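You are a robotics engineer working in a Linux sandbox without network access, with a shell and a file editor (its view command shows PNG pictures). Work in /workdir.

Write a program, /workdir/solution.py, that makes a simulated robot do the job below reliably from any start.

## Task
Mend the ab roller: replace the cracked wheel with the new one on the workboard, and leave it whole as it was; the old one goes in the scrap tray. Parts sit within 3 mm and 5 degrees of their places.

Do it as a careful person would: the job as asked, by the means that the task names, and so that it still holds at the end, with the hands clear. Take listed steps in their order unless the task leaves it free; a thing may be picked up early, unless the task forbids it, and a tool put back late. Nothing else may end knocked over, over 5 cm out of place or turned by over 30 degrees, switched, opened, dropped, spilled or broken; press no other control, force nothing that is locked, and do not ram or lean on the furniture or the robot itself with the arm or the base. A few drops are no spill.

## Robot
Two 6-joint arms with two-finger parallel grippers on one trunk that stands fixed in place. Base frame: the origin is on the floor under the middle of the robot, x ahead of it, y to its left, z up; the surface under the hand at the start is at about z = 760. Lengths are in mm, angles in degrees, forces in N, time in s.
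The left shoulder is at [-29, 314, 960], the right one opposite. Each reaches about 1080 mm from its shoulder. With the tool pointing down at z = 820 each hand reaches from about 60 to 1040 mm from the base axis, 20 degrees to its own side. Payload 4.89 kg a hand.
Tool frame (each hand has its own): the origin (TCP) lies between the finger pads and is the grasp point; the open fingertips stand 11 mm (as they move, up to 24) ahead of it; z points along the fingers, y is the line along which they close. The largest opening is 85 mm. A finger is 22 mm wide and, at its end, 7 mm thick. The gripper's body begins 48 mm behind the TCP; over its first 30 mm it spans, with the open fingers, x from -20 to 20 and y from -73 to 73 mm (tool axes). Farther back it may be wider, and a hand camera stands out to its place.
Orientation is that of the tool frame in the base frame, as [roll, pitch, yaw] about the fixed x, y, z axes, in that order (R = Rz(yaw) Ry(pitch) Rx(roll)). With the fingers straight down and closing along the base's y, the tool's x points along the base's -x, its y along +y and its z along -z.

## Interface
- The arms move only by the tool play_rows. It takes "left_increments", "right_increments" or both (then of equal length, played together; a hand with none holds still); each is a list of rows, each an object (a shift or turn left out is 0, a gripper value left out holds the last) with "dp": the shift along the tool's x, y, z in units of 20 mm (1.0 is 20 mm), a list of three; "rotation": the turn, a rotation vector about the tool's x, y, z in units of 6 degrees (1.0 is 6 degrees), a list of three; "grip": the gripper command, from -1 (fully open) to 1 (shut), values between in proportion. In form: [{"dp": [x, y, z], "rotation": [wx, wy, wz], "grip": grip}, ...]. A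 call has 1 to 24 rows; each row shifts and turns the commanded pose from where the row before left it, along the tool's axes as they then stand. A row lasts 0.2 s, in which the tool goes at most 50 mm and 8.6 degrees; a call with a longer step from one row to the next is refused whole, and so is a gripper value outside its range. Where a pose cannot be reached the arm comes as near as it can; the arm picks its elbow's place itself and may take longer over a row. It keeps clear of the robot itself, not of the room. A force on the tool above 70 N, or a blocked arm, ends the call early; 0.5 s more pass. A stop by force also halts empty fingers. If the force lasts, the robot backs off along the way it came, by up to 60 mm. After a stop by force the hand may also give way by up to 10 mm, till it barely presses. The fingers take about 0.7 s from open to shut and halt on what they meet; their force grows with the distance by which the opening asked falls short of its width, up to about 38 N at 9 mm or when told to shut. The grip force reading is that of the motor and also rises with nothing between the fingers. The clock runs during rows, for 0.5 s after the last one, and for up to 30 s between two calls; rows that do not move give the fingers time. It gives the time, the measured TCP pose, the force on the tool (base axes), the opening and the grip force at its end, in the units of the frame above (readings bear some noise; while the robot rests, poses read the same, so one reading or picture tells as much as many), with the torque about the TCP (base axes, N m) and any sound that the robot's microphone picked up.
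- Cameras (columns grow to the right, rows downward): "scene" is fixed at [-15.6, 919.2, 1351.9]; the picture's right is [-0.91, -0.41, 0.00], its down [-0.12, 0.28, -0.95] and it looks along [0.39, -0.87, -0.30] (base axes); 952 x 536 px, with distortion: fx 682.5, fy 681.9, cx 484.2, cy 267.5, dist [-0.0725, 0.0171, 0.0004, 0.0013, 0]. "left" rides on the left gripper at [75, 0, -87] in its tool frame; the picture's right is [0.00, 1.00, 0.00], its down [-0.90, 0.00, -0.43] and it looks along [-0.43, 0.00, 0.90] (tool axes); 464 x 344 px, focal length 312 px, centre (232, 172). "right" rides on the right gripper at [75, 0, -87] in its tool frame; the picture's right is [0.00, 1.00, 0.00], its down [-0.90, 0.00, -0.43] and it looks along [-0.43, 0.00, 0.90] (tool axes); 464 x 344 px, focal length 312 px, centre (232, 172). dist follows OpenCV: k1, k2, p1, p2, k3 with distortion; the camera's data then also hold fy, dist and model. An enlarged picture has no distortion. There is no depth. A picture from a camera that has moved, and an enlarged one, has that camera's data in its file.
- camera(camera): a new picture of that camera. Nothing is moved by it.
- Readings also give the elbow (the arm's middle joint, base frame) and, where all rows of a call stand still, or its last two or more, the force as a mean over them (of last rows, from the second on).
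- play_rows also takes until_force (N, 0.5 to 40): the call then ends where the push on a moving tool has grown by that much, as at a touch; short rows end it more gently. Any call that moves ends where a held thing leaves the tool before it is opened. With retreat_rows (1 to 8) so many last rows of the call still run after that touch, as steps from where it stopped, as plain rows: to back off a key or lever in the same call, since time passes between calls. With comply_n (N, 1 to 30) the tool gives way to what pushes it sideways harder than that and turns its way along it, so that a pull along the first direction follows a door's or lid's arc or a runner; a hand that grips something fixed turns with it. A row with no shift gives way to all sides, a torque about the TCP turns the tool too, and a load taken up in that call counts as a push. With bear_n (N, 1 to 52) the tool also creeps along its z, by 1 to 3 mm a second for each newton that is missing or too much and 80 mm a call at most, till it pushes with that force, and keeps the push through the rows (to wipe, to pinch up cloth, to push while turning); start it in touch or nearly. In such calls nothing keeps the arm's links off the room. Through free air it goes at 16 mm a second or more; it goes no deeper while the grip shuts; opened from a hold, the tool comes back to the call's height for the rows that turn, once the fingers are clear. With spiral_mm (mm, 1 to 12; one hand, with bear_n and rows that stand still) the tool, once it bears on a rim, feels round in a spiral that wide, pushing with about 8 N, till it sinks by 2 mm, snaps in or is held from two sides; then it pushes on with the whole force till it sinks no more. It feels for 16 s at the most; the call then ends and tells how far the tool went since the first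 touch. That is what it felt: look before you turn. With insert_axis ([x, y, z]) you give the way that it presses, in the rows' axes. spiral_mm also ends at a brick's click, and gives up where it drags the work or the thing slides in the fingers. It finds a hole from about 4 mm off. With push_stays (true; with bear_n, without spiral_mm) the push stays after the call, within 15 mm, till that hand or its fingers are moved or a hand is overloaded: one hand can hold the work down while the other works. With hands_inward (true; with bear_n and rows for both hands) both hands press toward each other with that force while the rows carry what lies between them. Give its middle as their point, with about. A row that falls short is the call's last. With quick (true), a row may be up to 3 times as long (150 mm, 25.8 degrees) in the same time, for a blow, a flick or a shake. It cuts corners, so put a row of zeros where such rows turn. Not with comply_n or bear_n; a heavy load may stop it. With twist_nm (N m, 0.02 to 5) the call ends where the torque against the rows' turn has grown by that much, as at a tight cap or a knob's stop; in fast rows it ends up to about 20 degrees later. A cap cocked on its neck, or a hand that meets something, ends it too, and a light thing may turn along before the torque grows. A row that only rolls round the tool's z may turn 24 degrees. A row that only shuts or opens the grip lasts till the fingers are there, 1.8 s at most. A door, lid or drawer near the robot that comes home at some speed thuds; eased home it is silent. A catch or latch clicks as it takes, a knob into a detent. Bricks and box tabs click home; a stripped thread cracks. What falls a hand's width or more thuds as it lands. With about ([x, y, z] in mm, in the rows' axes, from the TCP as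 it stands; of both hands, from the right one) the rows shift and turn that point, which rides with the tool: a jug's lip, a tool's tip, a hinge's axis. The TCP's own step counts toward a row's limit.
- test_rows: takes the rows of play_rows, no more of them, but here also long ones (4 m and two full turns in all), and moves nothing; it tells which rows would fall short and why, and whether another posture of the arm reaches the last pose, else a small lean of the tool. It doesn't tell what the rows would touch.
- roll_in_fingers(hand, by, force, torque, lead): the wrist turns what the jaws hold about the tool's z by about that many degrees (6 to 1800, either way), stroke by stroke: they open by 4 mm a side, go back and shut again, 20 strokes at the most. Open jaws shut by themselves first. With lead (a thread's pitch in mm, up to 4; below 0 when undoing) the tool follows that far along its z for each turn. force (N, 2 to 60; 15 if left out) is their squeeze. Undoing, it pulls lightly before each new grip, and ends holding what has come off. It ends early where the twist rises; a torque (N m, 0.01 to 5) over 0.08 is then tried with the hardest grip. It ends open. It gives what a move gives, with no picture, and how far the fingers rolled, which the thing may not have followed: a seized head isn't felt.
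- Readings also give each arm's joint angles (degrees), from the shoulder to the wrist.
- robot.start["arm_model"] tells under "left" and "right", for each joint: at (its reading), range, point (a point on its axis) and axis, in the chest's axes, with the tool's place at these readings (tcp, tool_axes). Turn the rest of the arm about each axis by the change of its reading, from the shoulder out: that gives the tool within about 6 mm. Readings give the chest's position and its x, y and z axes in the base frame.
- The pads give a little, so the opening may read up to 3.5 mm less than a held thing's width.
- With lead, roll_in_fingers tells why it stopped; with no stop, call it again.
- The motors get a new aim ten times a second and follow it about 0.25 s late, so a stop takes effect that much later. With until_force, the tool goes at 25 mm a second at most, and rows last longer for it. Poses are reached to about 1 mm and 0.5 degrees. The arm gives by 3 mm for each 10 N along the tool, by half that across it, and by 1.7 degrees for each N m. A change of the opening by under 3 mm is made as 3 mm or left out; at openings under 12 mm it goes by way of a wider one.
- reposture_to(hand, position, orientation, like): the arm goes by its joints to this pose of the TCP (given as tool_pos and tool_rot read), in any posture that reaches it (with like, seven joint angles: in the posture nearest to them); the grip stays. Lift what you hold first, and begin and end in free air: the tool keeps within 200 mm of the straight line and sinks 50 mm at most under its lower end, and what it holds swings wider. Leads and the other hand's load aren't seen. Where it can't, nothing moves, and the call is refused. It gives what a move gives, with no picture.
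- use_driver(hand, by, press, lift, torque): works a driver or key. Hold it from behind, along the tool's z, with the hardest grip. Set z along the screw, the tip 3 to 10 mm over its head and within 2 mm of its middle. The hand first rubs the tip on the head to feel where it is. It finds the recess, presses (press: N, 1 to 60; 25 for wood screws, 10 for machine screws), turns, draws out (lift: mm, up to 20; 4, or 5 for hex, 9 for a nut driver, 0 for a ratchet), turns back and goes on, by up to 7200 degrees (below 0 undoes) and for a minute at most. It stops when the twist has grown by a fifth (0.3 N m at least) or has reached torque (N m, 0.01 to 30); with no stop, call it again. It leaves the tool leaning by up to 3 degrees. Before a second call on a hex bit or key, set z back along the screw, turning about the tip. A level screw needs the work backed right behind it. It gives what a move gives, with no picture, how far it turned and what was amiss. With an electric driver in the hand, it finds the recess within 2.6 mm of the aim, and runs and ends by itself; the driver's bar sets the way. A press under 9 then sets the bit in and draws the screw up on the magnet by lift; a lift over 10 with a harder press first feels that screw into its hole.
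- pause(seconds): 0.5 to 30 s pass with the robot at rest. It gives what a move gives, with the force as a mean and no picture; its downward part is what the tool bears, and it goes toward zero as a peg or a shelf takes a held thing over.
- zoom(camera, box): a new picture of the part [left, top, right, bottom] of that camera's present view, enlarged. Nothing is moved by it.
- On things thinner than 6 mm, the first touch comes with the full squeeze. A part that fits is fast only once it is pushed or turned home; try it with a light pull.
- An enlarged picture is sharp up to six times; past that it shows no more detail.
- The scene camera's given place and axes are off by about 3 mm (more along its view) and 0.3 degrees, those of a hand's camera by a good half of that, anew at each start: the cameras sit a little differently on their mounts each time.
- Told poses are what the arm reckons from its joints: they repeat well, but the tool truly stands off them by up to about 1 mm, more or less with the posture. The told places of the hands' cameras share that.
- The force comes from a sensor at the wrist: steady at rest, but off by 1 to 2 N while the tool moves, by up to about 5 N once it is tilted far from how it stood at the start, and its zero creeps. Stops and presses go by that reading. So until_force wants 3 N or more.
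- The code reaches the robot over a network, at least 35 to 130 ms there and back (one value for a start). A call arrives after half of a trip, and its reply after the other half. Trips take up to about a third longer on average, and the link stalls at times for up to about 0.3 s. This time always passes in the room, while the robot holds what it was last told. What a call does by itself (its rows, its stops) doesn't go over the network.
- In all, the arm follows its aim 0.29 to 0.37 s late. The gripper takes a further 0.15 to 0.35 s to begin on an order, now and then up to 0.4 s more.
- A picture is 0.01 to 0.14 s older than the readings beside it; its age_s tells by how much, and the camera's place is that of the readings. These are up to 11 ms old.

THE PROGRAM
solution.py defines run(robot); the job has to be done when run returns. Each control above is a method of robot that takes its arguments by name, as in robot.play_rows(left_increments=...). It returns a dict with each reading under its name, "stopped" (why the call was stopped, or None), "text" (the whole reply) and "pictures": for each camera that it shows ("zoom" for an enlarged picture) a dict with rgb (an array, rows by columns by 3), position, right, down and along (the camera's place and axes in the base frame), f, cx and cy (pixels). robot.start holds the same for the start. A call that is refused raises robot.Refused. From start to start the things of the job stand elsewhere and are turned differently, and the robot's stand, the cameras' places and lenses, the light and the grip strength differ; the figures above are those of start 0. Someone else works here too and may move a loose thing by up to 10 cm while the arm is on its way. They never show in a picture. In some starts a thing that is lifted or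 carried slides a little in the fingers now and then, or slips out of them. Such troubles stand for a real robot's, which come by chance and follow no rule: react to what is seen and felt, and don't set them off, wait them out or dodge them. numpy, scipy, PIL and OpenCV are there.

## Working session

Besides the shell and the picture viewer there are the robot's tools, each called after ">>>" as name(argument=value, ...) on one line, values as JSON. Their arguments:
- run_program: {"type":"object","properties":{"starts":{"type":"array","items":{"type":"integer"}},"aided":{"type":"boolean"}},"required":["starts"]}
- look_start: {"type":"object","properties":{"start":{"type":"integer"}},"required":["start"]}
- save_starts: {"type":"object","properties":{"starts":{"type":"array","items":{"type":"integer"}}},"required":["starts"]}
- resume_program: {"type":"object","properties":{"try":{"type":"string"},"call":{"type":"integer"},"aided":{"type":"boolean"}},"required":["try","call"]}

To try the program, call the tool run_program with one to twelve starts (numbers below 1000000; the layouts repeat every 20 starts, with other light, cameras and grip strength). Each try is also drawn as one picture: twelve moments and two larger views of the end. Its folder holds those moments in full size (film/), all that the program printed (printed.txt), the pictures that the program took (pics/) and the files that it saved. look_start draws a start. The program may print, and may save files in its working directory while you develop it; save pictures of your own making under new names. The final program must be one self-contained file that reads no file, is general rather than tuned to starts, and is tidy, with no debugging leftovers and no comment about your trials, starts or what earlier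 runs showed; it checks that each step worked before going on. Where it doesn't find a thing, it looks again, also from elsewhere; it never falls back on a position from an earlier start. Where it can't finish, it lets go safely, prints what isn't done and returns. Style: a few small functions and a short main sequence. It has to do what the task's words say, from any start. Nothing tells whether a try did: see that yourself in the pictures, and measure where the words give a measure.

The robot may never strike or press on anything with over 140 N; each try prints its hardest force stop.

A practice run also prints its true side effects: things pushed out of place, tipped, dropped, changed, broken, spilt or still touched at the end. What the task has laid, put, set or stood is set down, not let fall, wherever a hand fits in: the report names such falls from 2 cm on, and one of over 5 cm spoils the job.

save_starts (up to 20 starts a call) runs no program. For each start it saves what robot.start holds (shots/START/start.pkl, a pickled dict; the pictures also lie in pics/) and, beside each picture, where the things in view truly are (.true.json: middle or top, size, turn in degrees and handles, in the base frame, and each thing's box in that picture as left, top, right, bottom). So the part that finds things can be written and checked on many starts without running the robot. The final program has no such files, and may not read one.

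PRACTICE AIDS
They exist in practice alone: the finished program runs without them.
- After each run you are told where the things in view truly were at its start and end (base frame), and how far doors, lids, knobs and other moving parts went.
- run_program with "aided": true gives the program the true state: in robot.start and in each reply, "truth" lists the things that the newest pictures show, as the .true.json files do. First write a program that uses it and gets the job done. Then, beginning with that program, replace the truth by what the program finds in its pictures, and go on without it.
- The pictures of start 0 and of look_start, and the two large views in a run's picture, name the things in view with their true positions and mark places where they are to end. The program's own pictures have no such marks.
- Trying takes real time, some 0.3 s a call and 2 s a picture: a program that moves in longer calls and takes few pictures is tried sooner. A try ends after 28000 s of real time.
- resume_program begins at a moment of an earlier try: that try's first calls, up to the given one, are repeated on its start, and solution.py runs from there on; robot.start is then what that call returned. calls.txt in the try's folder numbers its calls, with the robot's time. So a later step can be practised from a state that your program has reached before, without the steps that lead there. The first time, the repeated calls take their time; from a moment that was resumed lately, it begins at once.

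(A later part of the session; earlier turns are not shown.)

View /workdir/pics/ov0.png

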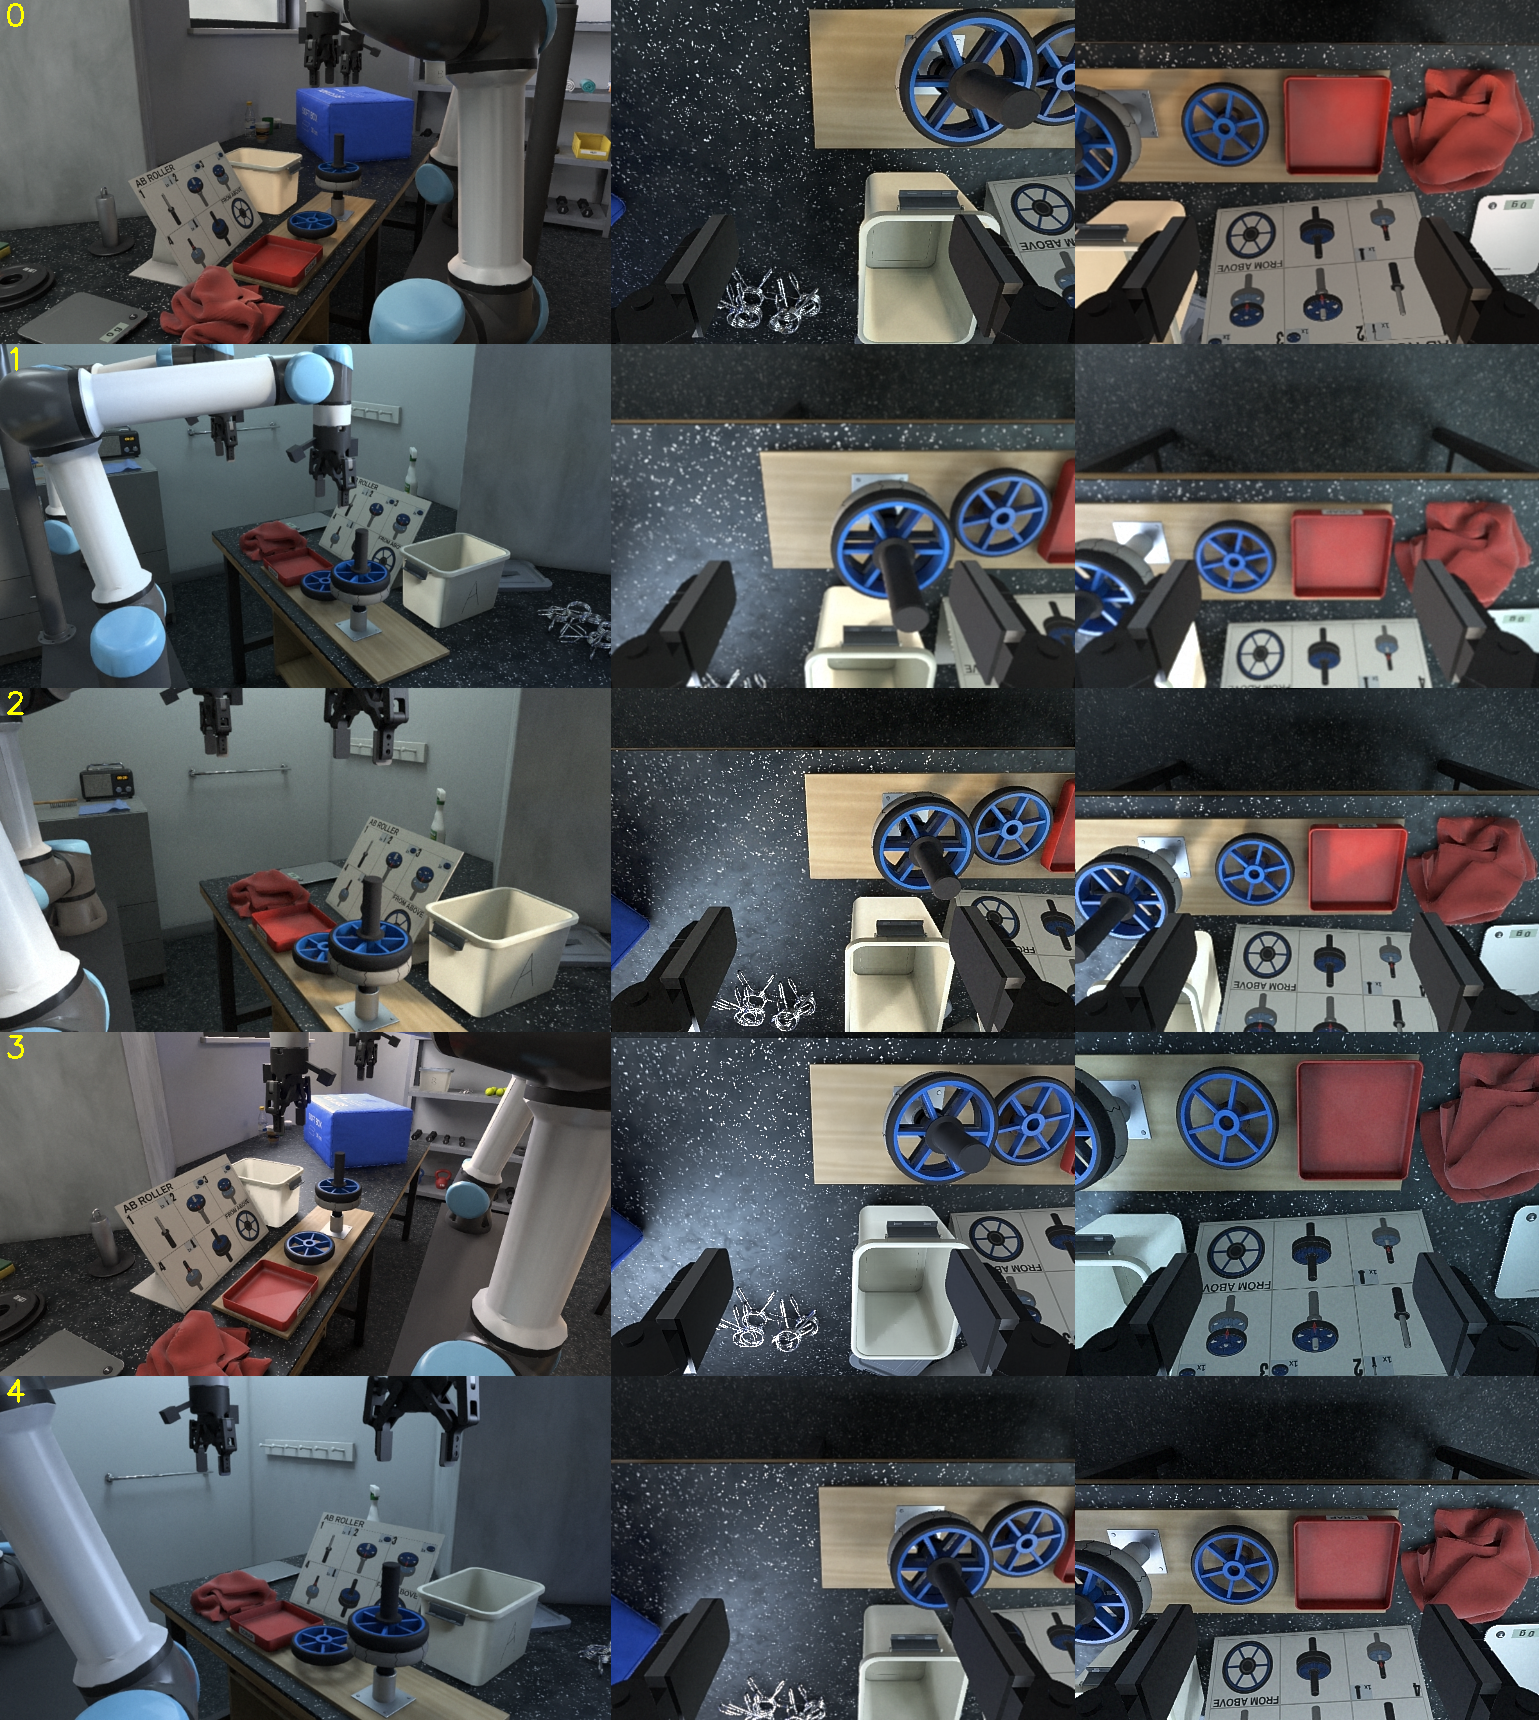

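```bash
cd /workdir; cat > lib_head.py <<'E'
import numpy as np, cv2
from scipy.spatial.transform import Rotation as Rot

DOWN = np.diag([-1.0, 1.0, -1.0])
def rz(d): return Rot.from_euler('z', d, degrees=True).as_matrix()
def ry(d): return Rot.from_euler('y', d, degrees=True).as_matrix()
def rx(d): return Rot.from_euler('x', d, degrees=True).as_matrix()

class Arm:
    def __init__(s, robot, side):
        s.robot, s.side, s.r = robot, side, robot.start
    @property
    def p(s): return np.array(s.r[s.side+'_tool_pos'], float)
    @property
    def R(s): return Rot.from_euler('xyz', s.r[s.side+'_tool_rot'], degrees=True).as_matrix()
    def rows(s, p, R=None, step=40, turn=8):
        p0, R0 = s.p, s.R
        R = R0 if R is None else R
        w = Rot.from_matrix(R0.T @ R).as_rotvec(degrees=True)
        d = np.array(p, float) - p0
        n = int(max(1, np.ceil(np.linalg.norm(d)/step), np.ceil(np.linalg.norm(w)/turn)))
        out = []
        for i in range(n):
            Ri = R0 @ Rot.from_rotvec(w*i/n, degrees=True).as_matrix()
            out.append({'dp': (Ri.T @ d/n/20).tolist(), 'rotation': (w/n/6).tolist()})
        return out
    def play(s, rows, **kw):
        for i in range(0, len(rows), 24):
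            s.r = s.robot.play_rows(**{s.side+'_increments': rows[i:i+24]}, **kw)
            if s.r['stopped']: break
        return s.r
    def go(s, p, R=None, step=40, turn=8, **kw):
        s.play(s.rows(p, R, step, turn), **kw)
        s.show('go %s' % np.round(p,1))
        return s.r
    def grip(s, g):
        s.play([{'grip': g}]); s.show('grip %.2f' % g)
    def show(s, m=''):
        r = s.r; k = s.side
        print(m, '| t', r['t'], r[k+'_tool_pos'], r[k+'_tool_rot'], 'F', r[k+'_ft_force'], 'M', r[k+'_moment'], 'w', r[k+'_gripper_width'], r[k+'_gripper_force'], r['stopped'])
def cam_pose(target, R, dist):
    along = R @ np.array([-0.43, 0, 0.903])
    return np.array(target) - along*dist - R @ np.array([75, 0, -87.])
E
cat lib_head.py > solution.py; cat >> solution.py <<'E'
def run(robot):
    a = Arm(robot, 'right'); l = Arm(robot, 'left')
    robot.zoom(camera='scene', box=[440,190,620,370])
    robot.zoom(camera='scene', box=[190,210,420,440])
    robot.zoom(camera='scene', box=[435,300,555,390])
    print(robot.zoom(camera='left', box=[120,190,360,344])['text'])
    r=robot.zoom(camera='left', box=[100,75,200,175])
    print({k:(v.shape if k=='rgb' else v) for k,v in r['pictures']['zoom'].items()})
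    l.go([400,250,1250])
    print(l.r['text'], l.r.keys(), l.r['pictures'].keys())
    R = DOWN
    a.r=l.r
    R2 = ry(25.5) @ DOWN
    a.go(cam_pose([465,-355,944], R2, 260), R2)
    robot.camera(camera='right')
    robot.zoom(camera='right', box=[122,62,342,282])
    a.go(cam_pose([475,-170,829], R2, 375), R2)
    a.go(cam_pose([475,-170,829], R2, 200), R2)
    robot.camera(camera='right')
    a.go(cam_pose([475,-170,829], R2, 375), R2)
    # side view from the robot's right
    R3 = rz(90) @ ry(-45) @ DOWN
    a.go([465,-560,1200], DOWN)
    a.go([465,-560,1200], R3)
    a.go(cam_pose([465,-355,900], R3, 300), R3)
    robot.camera(camera='right')
    robot.zoom(camera='right', box=[122,62,342,282])
E
```

```text
(no output)
```

>>> run_program(starts=[0], aided=true)

```text
start 0: the program ran to its end; ended at 19 s after 18 calls; force stops 0; side effects: none; picture: runs/003_start0/film.png
truly, at the start (base frame, mm): wheel middle [475.0, -170.0, 814.0], turned -76.0 degrees; wheel middle [465.0, -355.0, 929.0], turned -90.0 degrees; roller grip middle [465.0, -355.0, 998.0], turned -90.0 degrees; cracked wheel middle [465.0, -355.0, 899.0], turned -90.0 degrees; scrap top [483.0, 22.0, 778.0], turned -90.0 degrees; A-marked box front latch middle [633.0, -373.0, 911.0], turned to 165.0 degrees (shut 0.0, open 165.0); grey latch tongue middle [623.0, -373.0, 904.0], turned to 0.0 degrees (shut 0.0, open 20.0); roller axle middle [465.0, -355.0, 883.0], turned -90.0 degrees
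truly, at the end (base frame, mm): wheel middle [475.0, -170.0, 814.0], turned -76.0 degrees; wheel middle [465.0, -355.0, 929.0], turned -90.0 degrees; roller grip middle [465.0, -355.0, 998.0], turned -90.0 degrees; cracked wheel middle [465.0, -355.0, 899.0], turned -90.0 degrees; scrap top [483.0, 22.0, 778.0], turned -90.0 degrees; roller axle middle [465.0, -355.0, 883.0], turned -90.0 degrees; grey latch tongue middle [623.0, -373.0, 904.0], turned to 0.0 degrees (shut 0.0, open 20.0); A-marked box front latch middle [633.0, -373.0, 911.0], turned to 165.0 degrees (shut 0.0, open 165.0); A-marked box middle [774.0, -373.0, 848.0], turned 0.0 degrees; workboard middle [495.0, -215.0, 798.0], turned -90.0 degrees
truly, parts that move: A-marked box front latch turns from 0 (shut) to 165 (open) degrees: 165 at the start, 165 to 165 on the way, 165 at the end; grey latch tongue turns from 0 (shut) to 20 (open) degrees: 0 at the start, 0 to 0 on the way, 0 at the end
': array([-0.0033,  1.    , -0.0013]), 'down': array([0.9026, 0.0035, 0.4305]), 'along': array([ 4.305e-01,  2.000e-04, -9.026e-01]), 'f': 1072.7, 'cx': 514.1, 'cy': 333.7, 'age_s': 0.054, 'rgb': (344, 464, 3)}
go [ 400  250 1250] | t 3.0 [399.0, 249.4, 1249.8] [-179.8, 0.1, -179.9] F [-0.3, -0.9, 0.2] M [0.14, -0.03, -0.03] w 85.3 0.0 None
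t: 3.0
left_tool_pos: [399.0, 249.4, 1249.8]
left_tool_rot: [-179.8, 0.1, -179.9]
left_ft_force: [-0.3, -0.9, 0.2]
left_moment: [0.14, -0.03, -0.03]
left_gripper_width: 85.3
left_gripper_force: 0.0
left_joint angles: [5.9, -16.1, 0.0, 87.7, 71.7, 89.8, 6.0]
left_elbow: [-57.9, 425.0, 1368.1]
right_tool_pos: [479.0, -492.9, 1201.1]
right_tool_rot: [179.9, 0.0, -179.9]
right_ft_force: [0.2, -0.4, 0.1]
right_moment: [0.06, 0.03, 0.01]
right_gripper_width: 85.3
right_gripper_force: 0.1
right_joint angles: [-28.3, -11.3, 0.0, 91.5, 80.3, 89.9, -28.4]
right_elbow: [-9.9, -374.0, 1376.9]
left joints allow a turn about the tool's z of: [180.0, -160.0]
chest position: [0.0, -0.2, 960.0]
chest axes: [[1.0, 0.0001, 0.0], [-0.0001, 1.0, 0.0], [0.0, 0.0, 1.0]] dict_keys(['stopped', 'text', 't', 'left_tool_pos', 'left_tool_rot', 'left_ft_force', 'left_moment', 'left_gripper_width', 'left_gripper_force', 'left_joint angles', 'left_elbow', 'right_tool_pos', 'right_tool_rot', 'right_ft_force', 'right_moment', 'right_gripper_width', 'right_gripper_force', 'right_joint angles', 'right_elbow', "left joints allow a turn about the tool's z of", 'chest position', 'chest axes', 'truth', 'pictures']) dict_keys([])
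go [ 495.4 -355.  1093.2] | t 4.9 [495.1, -354.9, 1093.1] [-179.9, -25.7, -179.9] F [1.8, -1.2, 2.3] M [0.16, 0.1, -0.05] w 85.3 0.0 None
go [ 505.5 -170.  1093.2] | t 6.9 [506.4, -170.0, 1093.3] [-179.7, -25.2, 179.7] F [1.4, -1.0, 1.3] M [0.15, 0.11, -0.05] w 85.3 0.1 None
go [ 505.4 -170.   918.2] | t 8.7 [504.6, -169.8, 918.1] [179.7, -25.8, 179.9] F [0.8, -0.8, 1.6] M [0.14, 0.0, -0.04] w 85.3 0.0 None
go [ 505.5 -170.  1093.2] | t 10.6 [504.9, -169.8, 1093.3] [-179.7, -25.2, -179.9] F [1.4, -0.5, 0.8] M [0.08, 0.14, -0.01] w 85.3 0.1 None
go [ 465 -560 1200] | t 13.6 [465.1, -560.4, 1198.6] [179.5, 0.1, -179.9] F [0.0, -0.2, 0.7] M [0.04, 0.01, 0.02] w 85.3 0.0 None
go [ 465 -560 1200] | t 17.0 [466.0, -560.6, 1199.4] [179.8, 44.8, -90.2] F [-0.2, -2.3, 1.8] M [0.1, -0.02, -0.03] w 85.3 0.1 None
go [ 465.  -523.2  991.9] | t 19.0 [465.0, -523.0, 992.0] [179.7, 45.0, -90.2] F [0.5, -2.2, 1.0] M [0.18, 0.05, 0.05] w 85.3 0.0 None
```

```bash
cd /workdir; ls -R runs/003_start0; cat runs/003_start0/calls.txt; head -c 1500 runs/003_start0/printed.txt; cat runs/003_start0/pics/*zoom*.json
```

```text
runs/003_start0:
calls.txt
film
film.png
pics
printed.txt
solution.py

runs/003_start0/film:
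00_0s.png
01_0s.png
02_5s.png
03_5s.png
04_5s.png
05_11s.png
06_11s.png
07_17s.png
08_17s.png
09_17s.png
10_19s.png
11_19s.png

runs/003_start0/pics:
000_left.json
000_left.png
000_right.json
000_right.png
000_scene.json
000_scene.png
001_zoom.json
001_zoom.png
002_zoom.json
002_zoom.png
003_zoom.json
003_zoom.png
004_zoom.json
004_zoom.png
005_zoom.json
005_zoom.png
008_right.json
008_right.png
009_zoom.json
009_zoom.png
013_right.json
013_right.png
020_right.json
020_right.png
021_zoom.json
021_zoom.png
1 0.1 s zoom
2 0.3 s zoom
3 0.5 s zoom
4 0.6 s zoom
5 0.8 s zoom
6 3.0 s play_rows
7 4.9 s play_rows
8 5.0 s camera
9 5.1 s zoom
10 6.9 s play_rows
11 8.7 s play_rows
12 8.8 s camera
13 10.6 s play_rows
14 13.6 s play_rows
15 17.0 s play_rows
16 19.0 s play_rows
17 19.1 s camera
18 19.2 s zoom
1.93 times; it has an f, cx and cy of its own
{'position': array([ 312.1,  -30.7, 1339.2]), 'right': array([-0.0033,  1.    , -0.0013]), 'down': array([0.9026, 0.0035, 0.4305]), 'along': array([ 4.305e-01,  2.000e-04, -9.026e-01]), 'f': 1072.7, 'cx': 514.1, 'cy': 333.7, 'age_s': 0.054, 'rgb': (344, 464, 3)}
go [ 400  250 1250] | t 3.0 [399.0, 249.4, 1249.8] [-179.8, 0.1, -179.9] F [-0.3, -0.9, 0.2] M [0.14, -0.03, -0.03] w 85.3 0.0 None
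t: 3.0
left_tool_pos: [399.0, 249.4, 1249.8]
left_tool_rot: [-179.8, 0.1, -179.9]
left_ft_force: [-0.3, -0.9, 0.2]
left_moment: [0.14, -0.03, -0.03]
left_gripper_width: 85.3
left_gripper_force: 0.0
left_joint angles: [5.9, -16.1, 0.0, 87.7, 71.7, 89.8, 6.0]
left_elbow: [-57.9, 425.0, 1368.1]
right_tool_pos: [479.0, -492.9, 1201.1]
right_tool_rot: [179.9, 0.0, -179.9]
right_ft_force: [0.2, -0.4, 0.1]
right_moment: [0.06, 0.03, 0.01]
right_gripper_width: 85.3
right_gripper_force: 0.1
right_joint angles: [-28.3, -11.3, 0.0, 91.5, 80.3, 89.9, -28.4]
right_elbow: [-9.9, -374.0, 1376.9]
left joints allow a turn about the tool's z of: [180.0, -160.0]
chest position: [0.0, -0.2, 960.0]
chest axes: [[1.0, 0.0001, 0.0], [-0.0001, 1.0, 0.0], [0.0, 0.0, 1.0]] dict_keys(['stopped', 'text', 't', 'left_tool_pos', 'left_tool_rot', 'left_ft_force', 'left_moment', 'left_gripper_width', 'left_gripper_force', 'left_joint angles', 'left_elbow', 'right_tool_pos', 'right_tool_rot', 'right_ft_force', 'right_moment', 'right_gripper_width', 'right_gripper_force', 'righ{"position": [-15.6, 919.2, 1351.9], "right": [-0.9117, -0.4108, 0.0], "down": [-0.1245, 0.2764, -0.9529], "along": [0.3915, -0.8688, -0.3032], "f": 2025.2, "cx": 339.5, "cy": 231.0, "age_s": 0.09}{"position": [-15.6, 919.2, 1351.9], "right": [-0.9117, -0.4108, 0.0], "down": [-0.1245, 0.2764, -0.9529], "along": [0.3915, -0.8688, -0.3032], "f": 1563.4, "cx": 893.1, "cy": 133.9, "age_s": 0.127}{"position": [-15.6, 919.2, 1351.9], "right": [-0.9117, -0.4108, 0.0], "down": [-0.1245, 0.2764, -0.9529], "along": [0.3915, -0.8688, -0.3032], "f": 4052.3, "cx": 412.0, "cy": -193.1, "age_s": 0.097}{"position": [312.0, -30.7, 1339.2], "right": [-0.0033, 1.0, -0.0013], "down": [0.9026, 0.0035, 0.4305], "along": [0.4305, 0.0002, -0.9026], "f": 602.9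, "cx": 216.5, "cy": 11.5, "age_s": 0.024}{"position": [312.1, -30.7, 1339.2], "right": [-0.0033, 1.0, -0.0013], "down": [0.9026, 0.0035, 0.4305], "along": [0.4305, 0.0002, -0.9026], "f": 1072.7, "cx": 514.1, "cy": 333.7, "age_s": 0.054}{"position": [465.0, -355.1, 1204.7], "right": [-0.0031, 1.0, -0.0007], "down": [1.0, 0.0031, -0.0035], "along": [-0.0035, -0.0007, -1.0], "f": 487.6, "cx": 232.0, "cy": 172.0, "age_s": 0.037}{"position": [464.3, -637.7, 1001.7], "right": [-1.0, 0.0004, 0.0035], "down": [0.0034, 0.3374, 0.9413], "along": [-0.0009, 0.9413, -0.3374], "f": 487.6, "cx": 232.0, "cy": 172.0, "age_s": 0.047}
```

View /workdir/runs/003_start0/film.png

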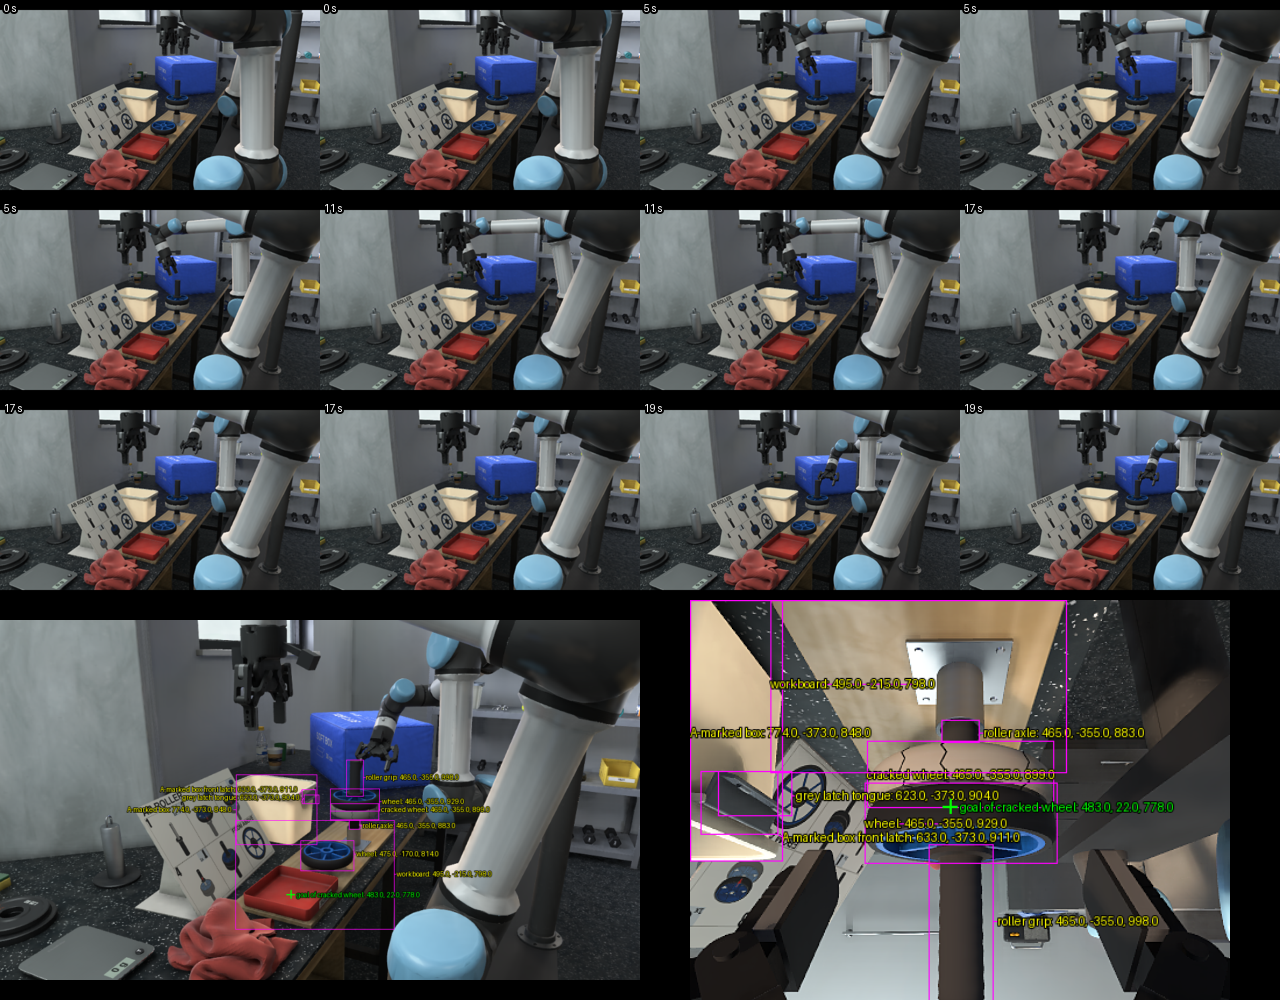

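```bash
cd /workdir; cat > mont.py <<'E'
import sys,cv2,numpy as np
out=sys.argv[1]; cols=int(sys.argv[2]); H=int(sys.argv[3]); fs=sys.argv[4:]
ims=[]
for f in fs:
    im=cv2.imread(f); s=H/im.shape[0]
    im=cv2.resize(im,None,fx=s,fy=s,interpolation=cv2.INTER_CUBIC if s>1 else cv2.INTER_AREA)[:H]
    cv2.putText(im,'/'.join(f.split('/')[-3::2])[:-4],(4,14),0,0.45,(0,255,255),1)
    ims.append(im)
W=max(i.shape[1] for i in ims)
ims=[cv2.copyMakeBorder(i,0,H-i.shape[0],0,W-i.shape[1],0) for i in ims]
while len(ims)%cols: ims.append(np.zeros_like(ims[0]))
cv2.imwrite(out,np.vstack([np.hstack(ims[i:i+cols]) for i in range(0,len(ims),cols)]))
E
P=runs/003_start0/pics; python3 mont.py pics/m.png 3 536 $P/00[1-5]_zoom.png $P/008_right.png $P/009_zoom.png $P/013_right.png $P/021_zoom.png
```

```text
(no output)
```

View /workdir/pics/m.png

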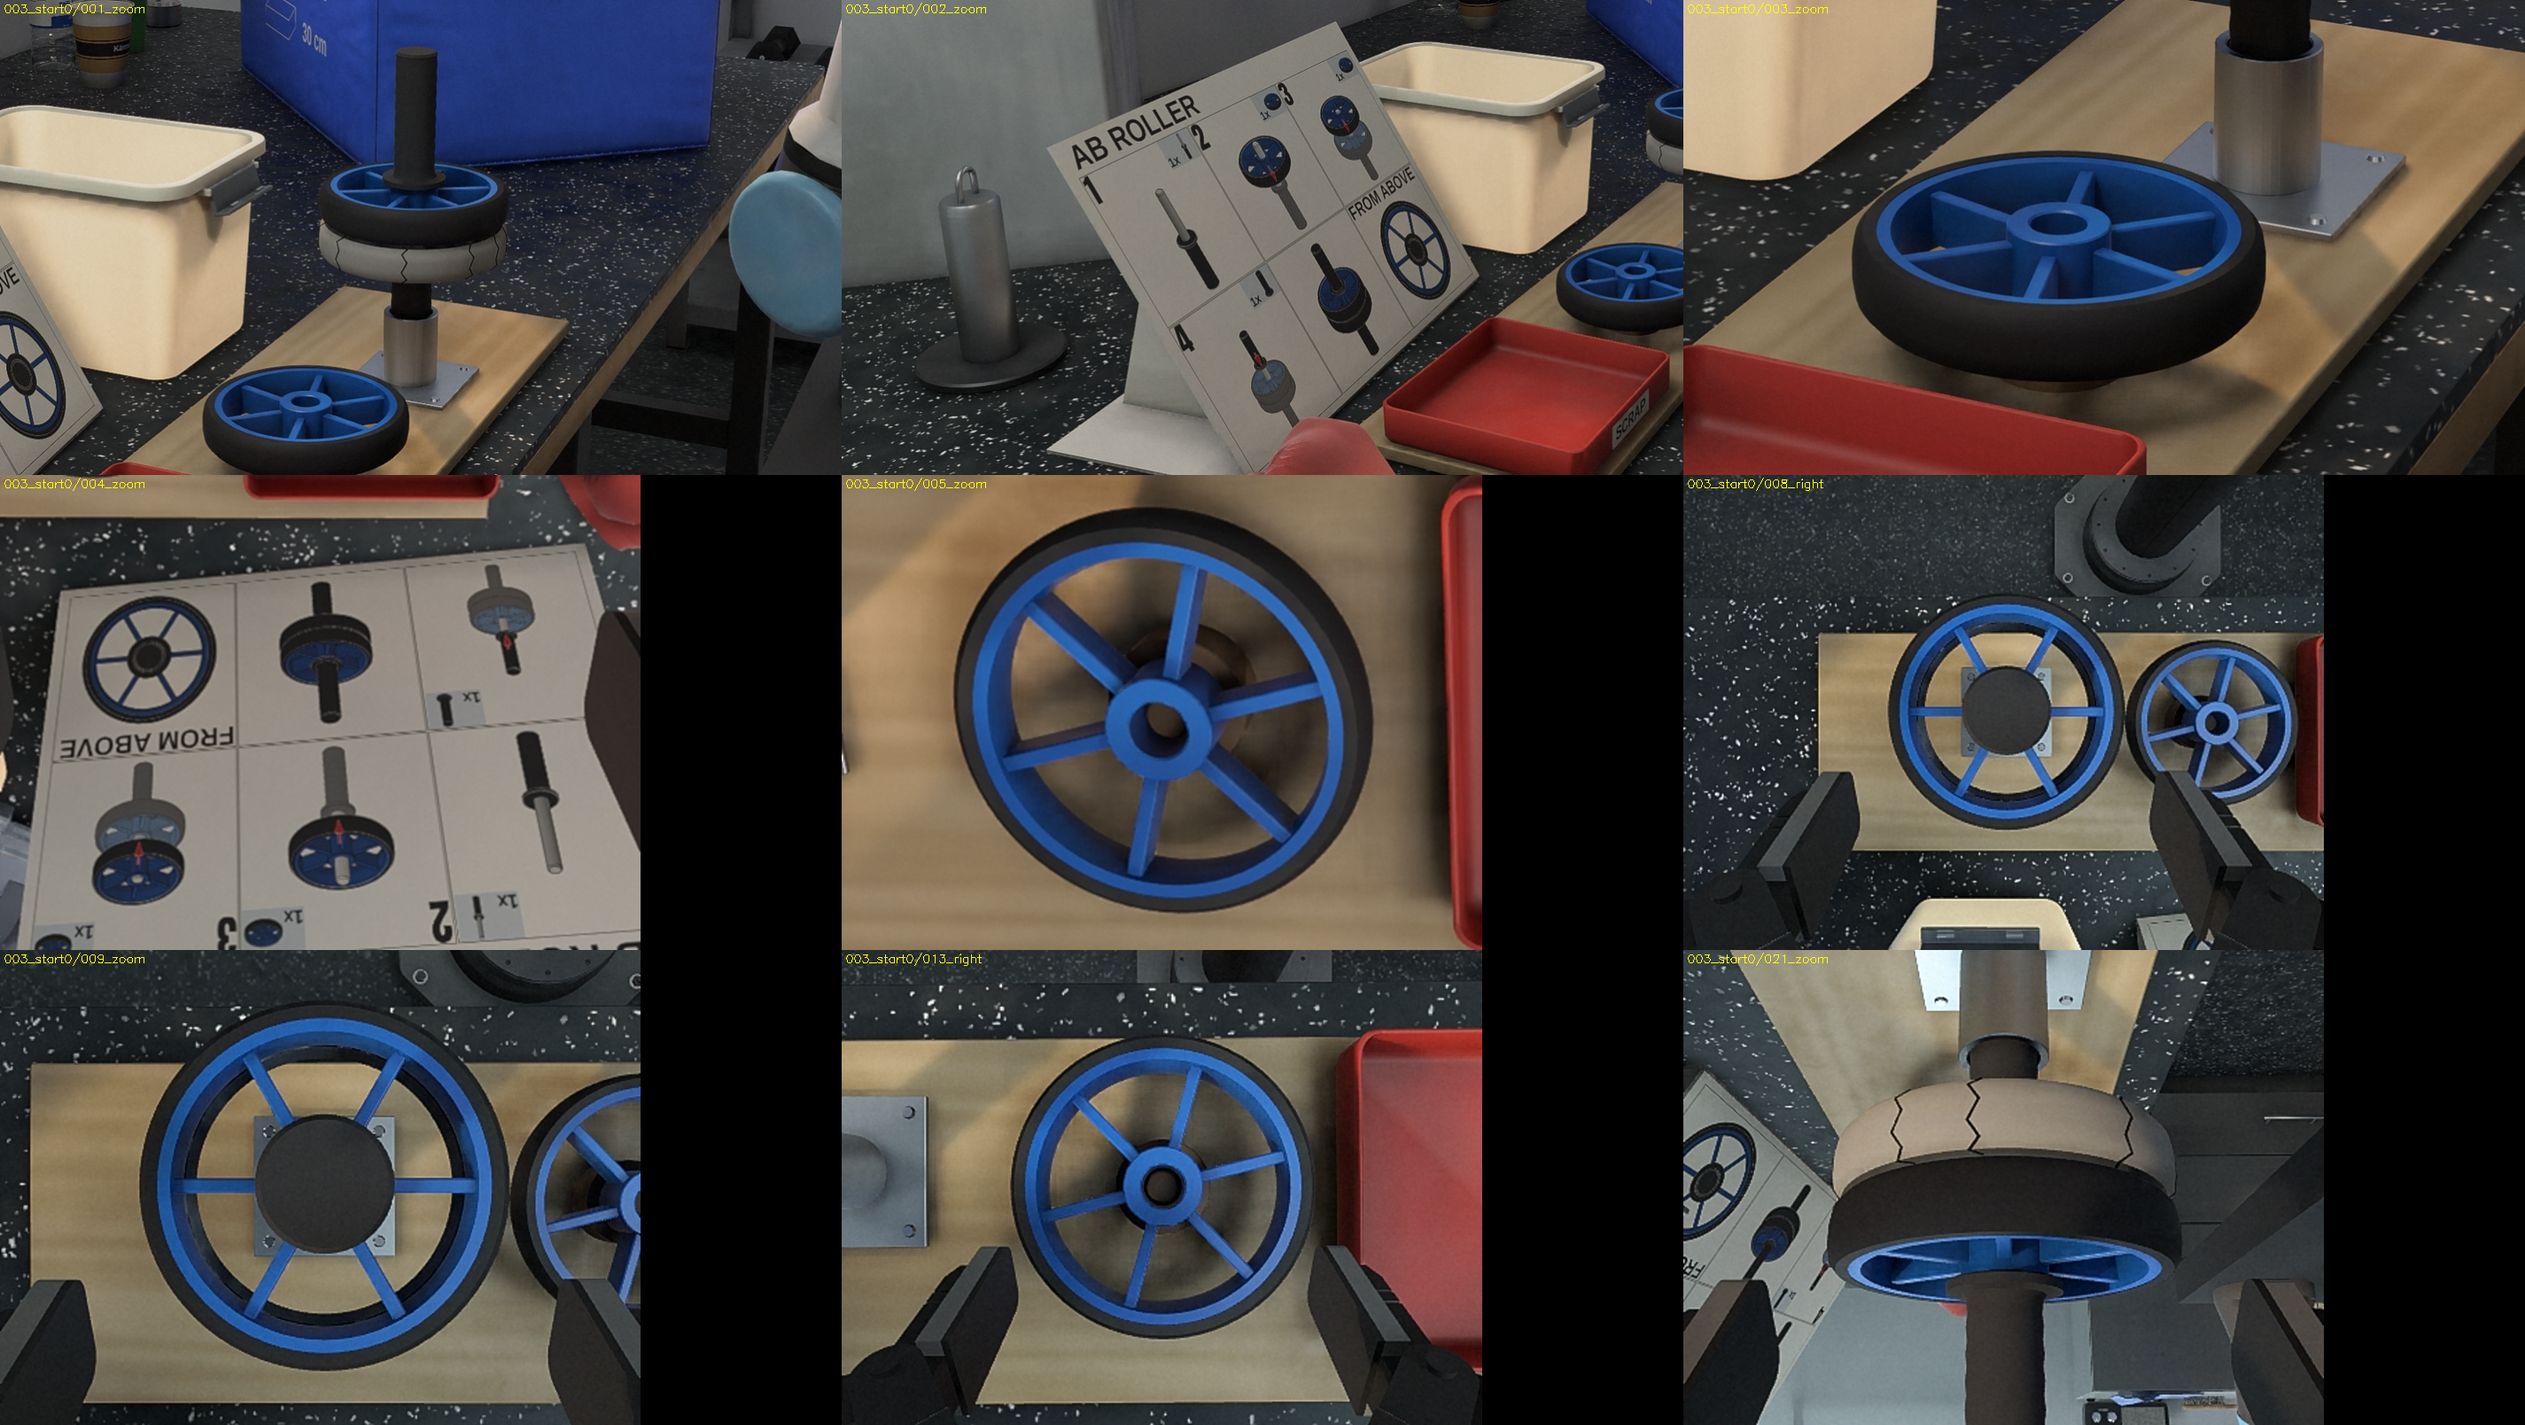

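```bash
cd /workdir; cat lib_head.py > solution.py; cat >> solution.py <<'E'
def truth(r):
    for t in r.get('truth', []):
        if 'wheel' in t['name'] or 'roller' in t['name']:
            print('     ', t['name'], t['centre'], t.get('yaw'), t.get('tilt'))
def run(robot):
    a = Arm(robot, 'right'); l = Arm(robot, 'left')
    l.go([400,250,1250])
    a.r=l.r
    a.go([465,-355,1100], DOWN)
    a.go([465,-355,1025], DOWN, step=20)
    robot.camera(camera='right')
    a.grip(1)
    a.r=robot.pause(seconds=0.5); a.show()
    for dz in [2,2,2,2,2,2,3,3,4,5,10]:
        a.play([{'dp':[0,0,-dz/20]},{},{}]); a.show('up')
    truth(robot.zoom(camera='scene', box=[440,170,620,350]))
    a.play([{'dp':[0,0,-0.5]}]*3+[{},{}]); a.show('up')
    truth(robot.zoom(camera='scene', box=[440,150,620,330]))
    robot.camera(camera='right')
E
```

```text
(no output)
```

>>> run_program(starts=[0], aided=true)

```text
start 0: the program ran to its end; ended at 27 s after 21 calls; force stops 0; side effects: ab axle was pushed out of place; ab grip is still touched; picture: runs/004_start0/film.png
truly, at the start (base frame, mm): wheel middle [475.0, -170.0, 814.0], turned -76.0 degrees; wheel middle [465.0, -355.0, 929.0], turned -90.0 degrees; roller grip middle [465.0, -355.0, 998.0], turned -90.0 degrees; cracked wheel middle [465.0, -355.0, 899.0], turned -90.0 degrees; scrap top [483.0, 22.0, 778.0], turned -90.0 degrees; A-marked box front latch middle [633.0, -373.0, 911.0], turned to 165.0 degrees (shut 0.0, open 165.0); grey latch tongue middle [623.0, -373.0, 904.0], turned to 0.0 degrees (shut 0.0, open 20.0); roller axle middle [465.0, -355.0, 883.0], turned -90.0 degrees
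truly, at the end (base frame, mm): wheel middle [475.0, -170.0, 814.0], turned -76.0 degrees; wheel middle [465.0, -356.0, 996.0], turned -90.0 degrees; roller grip middle [465.0, -356.0, 1065.0], turned -90.0 degrees; cracked wheel middle [465.0, -356.0, 966.0], turned -90.0 degrees; scrap top [483.0, 22.0, 778.0], turned -90.0 degrees; roller axle middle [465.0, -356.0, 950.0], turned -90.0 degrees; grey latch tongue middle [623.0, -373.0, 904.0], turned to 0.0 degrees (shut 0.0, open 20.0); A-marked box front latch middle [633.0, -373.0, 911.0], turned to 165.0 degrees (shut 0.0, open 165.0); workboard middle [495.0, -215.0, 798.0], turned -90.0 degrees; A-marked box middle [774.0, -373.0, 848.0], turned 0.0 degrees
truly, parts that move: A-marked box front latch turns from 0 (shut) to 165 (open) degrees: 165 at the start, 165 to 165 on the way, 165 at the end; grey latch tongue turns from 0 (shut) to 20 (open) degrees: 0 at the start, 0 to 0 on the way, 0 at the end
go [ 400  250 1250] | t 2.1 [399.5, 250.1, 1249.8] [-179.8, 0.1, -179.9] F [-0.5, -0.2, -0.3] M [0.05, -0.08, -0.01] w 85.3 0.0 None
go [ 465 -355 1100] | t 3.9 [464.5, -355.0, 1100.0] [-179.9, 0.0, -179.9] F [-0.1, 0.0, 0.5] M [0.04, -0.01, 0.02] w 85.3 0.0 None
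go [ 465 -355 1025] | t 5.5 [465.3, -355.4, 1025.2] [179.9, -0.1, -179.9] F [0.2, -0.1, 0.6] M [0.02, 0.04, 0.02] w 85.3 0.0 None
grip 1.00 | t 8.1 [465.3, -355.2, 1025.2] [180.0, 0.0, -179.9] F [0.1, 0.0, 0.4] M [0.05, 0.02, 0.02] w 32.8 37.7 None
 | t 9.2 [465.3, -355.2, 1025.2] [180.0, 0.0, -179.9] F [0.2, 0.0, 0.7] M [0.06, 0.03, 0.01] w 32.8 37.6 None
up | t 10.6 [465.3, -355.3, 1025.4] [179.9, 0.0, -179.9] F [0.1, -0.3, -4.7] M [0.06, 0.03, 0.02] w 32.8 37.5 None
up | t 11.9 [465.2, -355.7, 1027.3] [180.0, 0.0, -179.9] F [0.2, -0.2, -5.2] M [0.04, 0.05, 0.0] w 32.8 37.9 None
up | t 13.3 [465.4, -355.6, 1029.4] [180.0, 0.0, -179.9] F [0.2, -0.3, -5.0] M [0.06, 0.04, 0.01] w 32.8 37.5 None
up | t 14.7 [465.4, -355.8, 1031.9] [179.9, 0.0, -179.9] F [-0.2, -0.2, -5.2] M [0.05, -0.01, -0.01] w 32.8 37.4 None
up | t 16.1 [465.5, -355.7, 1033.1] [180.0, 0.0, -179.9] F [-0.3, -0.1, -5.9] M [0.04, -0.04, 0.0] w 32.8 37.4 None
up | t 17.4 [465.6, -355.8, 1035.9] [179.9, 0.0, -179.9] F [-0.5, 0.2, -5.5] M [-0.01, -0.06, -0.01] w 32.8 37.5 None
up | t 18.8 [465.6, -355.7, 1038.0] [179.9, 0.0, -179.9] F [-0.1, 0.0, -5.6] M [0.02, -0.02, 0.01] w 32.8 37.5 None
up | t 20.2 [466.0, -355.8, 1041.2] [179.9, 0.0, -179.9] F [-0.1, 0.0, -6.2] M [0.02, -0.01, 0.02] w 32.8 37.3 None
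up | t 21.6 [465.4, -355.4, 1047.0] [180.0, 0.0, -179.9] F [-0.4, 0.2, -5.8] M [0.01, -0.05, 0.01] w 32.8 37.9 None
up | t 23.0 [465.3, -355.4, 1051.8] [179.9, 0.0, -179.9] F [-0.6, -0.1, -5.1] M [0.03, -0.06, 0.02] w 32.8 37.1 None
up | t 24.3 [465.7, -355.6, 1062.0] [180.0, 0.0, -179.9] F [-0.8, -0.7, -5.4] M [0.12, -0.11, -0.01] w 32.8 37.9 None
      wheel [475.0, -170.0, 814.0] -76.0 0
      wheel [465.0, -356.0, 966.0] -90.0 0
      roller grip [465.0, -356.0, 1034.0] -90.0 0
      cracked wheel [465.0, -356.0, 936.0] -90.0 0
      roller axle [465.0, -356.0, 920.0] -90.0 0
up | t 26.3 [465.4, -355.5, 1092.0] [179.9, 0.0, -179.9] F [-0.7, -0.3, -5.7] M [0.04, -0.09, 0.0] w 32.8 37.5 None
      wheel [475.0, -170.0, 814.0] -76.0 0
      wheel [465.0, -356.0, 996.0] -90.0 0
      roller grip [465.0, -356.0, 1065.0] -90.0 0
      cracked wheel [465.0, -356.0, 966.0] -90.0 0
      roller axle [465.0, -356.0, 950.0] -90.0 0
```

```bash
cd /workdir; cat lib_head.py > solution.py; cat >> solution.py <<'E'
def truth(r):
    for t in r.get('truth', []):
        if 'wheel' in t['name'] or 'roller' in t['name']:
            print('     ', t['name'], t['centre'], t.get('yaw'), t.get('tilt'))
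def run(robot):
    a = Arm(robot, 'right'); l = Arm(robot, 'left')
    c = np.array([465,-355,0.])
    Rr = rz(45) @ DOWN
    a.go(c+[0,0,1100], Rr)
    a.go(c+[0,0,1025], Rr, step=20)
    a.grip(1)
    l.r=a.r
    l.grip(1)
    Rl = rz(-90) @ ry(-45) @ DOWN
    tip = c + [0,48,941]
    tcp = tip - Rl @ [11,0,24]
    print(robot.test_rows(left_increments=l.rows(tcp+[0,60,80], Rl))['text'])
    l.go(tcp+[0,60,80], Rl)
    print(l.r['text'])
    l.go(tcp+[0,0,15], Rl, step=20)
    robot.camera(camera='left')
    robot.camera(camera='scene')
    l.go(tcp+[0,0,-10], Rl, step=5, until_force=12)
    print(l.r['text'])
    a.r=l.r
    for dz in [2]*8+[3,3,4,5]:
        a.play([{'dp':[0,0,-dz/20]},{},{}]); a.show('up'); l.r=a.r; l.show('    left')
    truth(robot.zoom(camera='scene', box=[440,170,620,350]))
    robot.camera(camera='left')
    a.play([{'dp':[0,0,-0.5]}]*4+[{},{}]); a.show('up')
    truth(robot.zoom(camera='scene', box=[440,150,620,330]))
    robot.camera(camera='left')
    robot.camera(camera='right')
E
```

```text
(no output)
```

>>> run_program(starts=[0], aided=true)

```text
start 0: the program ran to its end; ended at 35 s after 28 calls; force stops 0; side effects: ab wheel is still touched; ab grip is still touched; picture: runs/005_start0/film.png
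truly, at the start (base frame, mm): wheel middle [475.0, -170.0, 814.0], turned -76.0 degrees; wheel middle [465.0, -355.0, 929.0], turned -90.0 degrees; roller grip middle [465.0, -355.0, 998.0], turned -90.0 degrees; cracked wheel middle [465.0, -355.0, 899.0], turned -90.0 degrees; scrap top [483.0, 22.0, 778.0], turned -90.0 degrees; A-marked box front latch middle [633.0, -373.0, 911.0], turned to 165.0 degrees (shut 0.0, open 165.0); grey latch tongue middle [623.0, -373.0, 904.0], turned to 0.0 degrees (shut 0.0, open 20.0); roller axle middle [465.0, -355.0, 883.0], turned -90.0 degrees
truly, at the end (base frame, mm): wheel middle [475.0, -170.0, 814.0], turned -76.0 degrees; wheel middle [465.0, -356.0, 929.0], turned -90.0 degrees; roller grip middle [465.0, -355.0, 1069.0], turned -90.0 degrees; cracked wheel middle [465.0, -356.0, 899.0], turned -90.0 degrees; scrap top [483.0, 22.0, 778.0], turned -90.0 degrees; roller axle middle [465.0, -356.0, 883.0], turned -90.0 degrees; grey latch tongue middle [623.0, -373.0, 904.0], turned to 0.0 degrees (shut 0.0, open 20.0); A-marked box front latch middle [633.0, -373.0, 911.0], turned to 165.0 degrees (shut 0.0, open 165.0); workboard middle [495.0, -215.0, 798.0], turned -90.0 degrees; A-marked box middle [774.0, -373.0, 848.0], turned 0.0 degrees; scrap tray middle [483.0, 22.0, 791.0], turned -90.0 degrees; roller leaflet middle [750.0, -2.0, 893.0], turned -84.0 degrees
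truly, parts that move: A-marked box front latch turns from 0 (shut) to 165 (open) degrees: 165 at the start, 165 to 165 on the way, 165 at the end; grey latch tongue turns from 0 (shut) to 20 (open) degrees: 0 at the start, 0 to 0 on the way, 0 at the end
, -0.5] M [0.06, -0.07, 0.0] w 32.5 37.6 None
    left | t 22.8 [465.1, -297.0, 964.0] [179.7, 44.9, 89.5] F [-0.6, 0.5, 2.6] M [-0.02, 0.01, 0.02] w 0.0 28.2 None
up | t 24.2 [465.0, -355.2, 1036.6] [-179.7, 0.1, -135.2] F [-0.8, -1.0, -0.5] M [0.11, -0.08, -0.01] w 32.5 37.4 None
    left | t 24.2 [465.1, -297.0, 963.9] [179.7, 44.9, 89.5] F [-0.9, 0.2, 2.6] M [0.04, -0.03, 0.06] w 0.0 28.3 None
up | t 25.6 [465.0, -355.1, 1038.6] [-179.8, 0.1, -135.2] F [0.0, -0.8, -0.7] M [0.12, 0.01, -0.01] w 32.5 36.8 None
    left | t 25.6 [465.2, -297.1, 963.7] [179.7, 44.9, 89.5] F [-0.5, 0.3, 1.6] M [-0.01, -0.02, 0.06] w 0.0 26.5 None
up | t 27.0 [465.2, -355.1, 1040.6] [-179.7, 0.2, -135.2] F [-0.2, -0.4, -0.6] M [0.05, -0.01, -0.02] w 32.5 37.0 None
    left | t 27.0 [465.2, -297.2, 963.7] [179.7, 44.9, 89.5] F [0.0, 0.0, 1.9] M [0.03, 0.02, 0.0] w 0.0 26.3 None
up | t 28.3 [465.1, -355.1, 1043.3] [-179.7, 0.2, -135.2] F [0.2, -0.5, -0.7] M [0.08, 0.04, 0.01] w 32.5 37.9 None
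    left | t 28.3 [465.2, -297.2, 963.7] [179.7, 44.9, 89.5] F [-0.5, -0.1, 1.9] M [0.01, -0.02, 0.05] w 0.0 26.5 None
up | t 29.7 [465.2, -355.2, 1046.0] [-179.8, 0.2, -135.2] F [-0.5, -0.2, 0.0] M [0.03, -0.04, 0.01] w 32.5 37.4 None
    left | t 29.7 [465.2, -297.2, 963.7] [179.7, 44.9, 89.5] F [-0.1, -0.3, 1.6] M [0.01, 0.02, 0.02] w 0.0 27.1 None
up | t 31.1 [465.1, -355.0, 1050.6] [-179.7, 0.2, -135.2] F [0.3, -0.3, -1.3] M [0.05, 0.08, -0.01] w 32.5 37.2 None
    left | t 31.1 [465.2, -297.2, 963.7] [179.7, 44.9, 89.5] F [-0.3, -0.1, 1.7] M [0.01, 0.0, 0.03] w 0.0 26.6 None
up | t 32.5 [465.0, -354.9, 1055.6] [-179.7, 0.1, -135.2] F [0.1, 0.4, -1.3] M [-0.06, 0.03, 0.01] w 32.5 36.9 None
    left | t 32.5 [465.2, -297.2, 963.7] [179.7, 44.9, 89.5] F [-0.5, -0.1, 1.6] M [-0.02, -0.02, 0.04] w 0.0 27.4 None
      wheel [475.0, -170.0, 814.0] -76.0 0
      wheel [465.0, -356.0, 929.0] -90.0 1
      roller grip [465.0, -355.0, 1028.0] -90.0 0
      cracked wheel [465.0, -356.0, 899.0] -90.0 0
      roller axle [465.0, -356.0, 883.0] -90.0 0
      roller leaflet [750.0, -2.0, 893.0] -84.0 0
up | t 34.8 [464.7, -354.8, 1096.0] [-179.8, 0.1, -135.2] F [0.3, -0.1, -0.6] M [0.03, 0.04, -0.01] w 32.5 37.6 None
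      wheel [475.0, -170.0, 814.0] -76.0 0
      wheel [465.0, -356.0, 929.0] -90.0 1
      roller grip [465.0, -355.0, 1069.0] -90.0 0
      cracked wheel [465.0, -356.0, 899.0] -90.0 0
      roller axle [465.0, -356.0, 883.0] -90.0 0
      roller leaflet [750.0, -2.0, 893.0] -84.0 0
```

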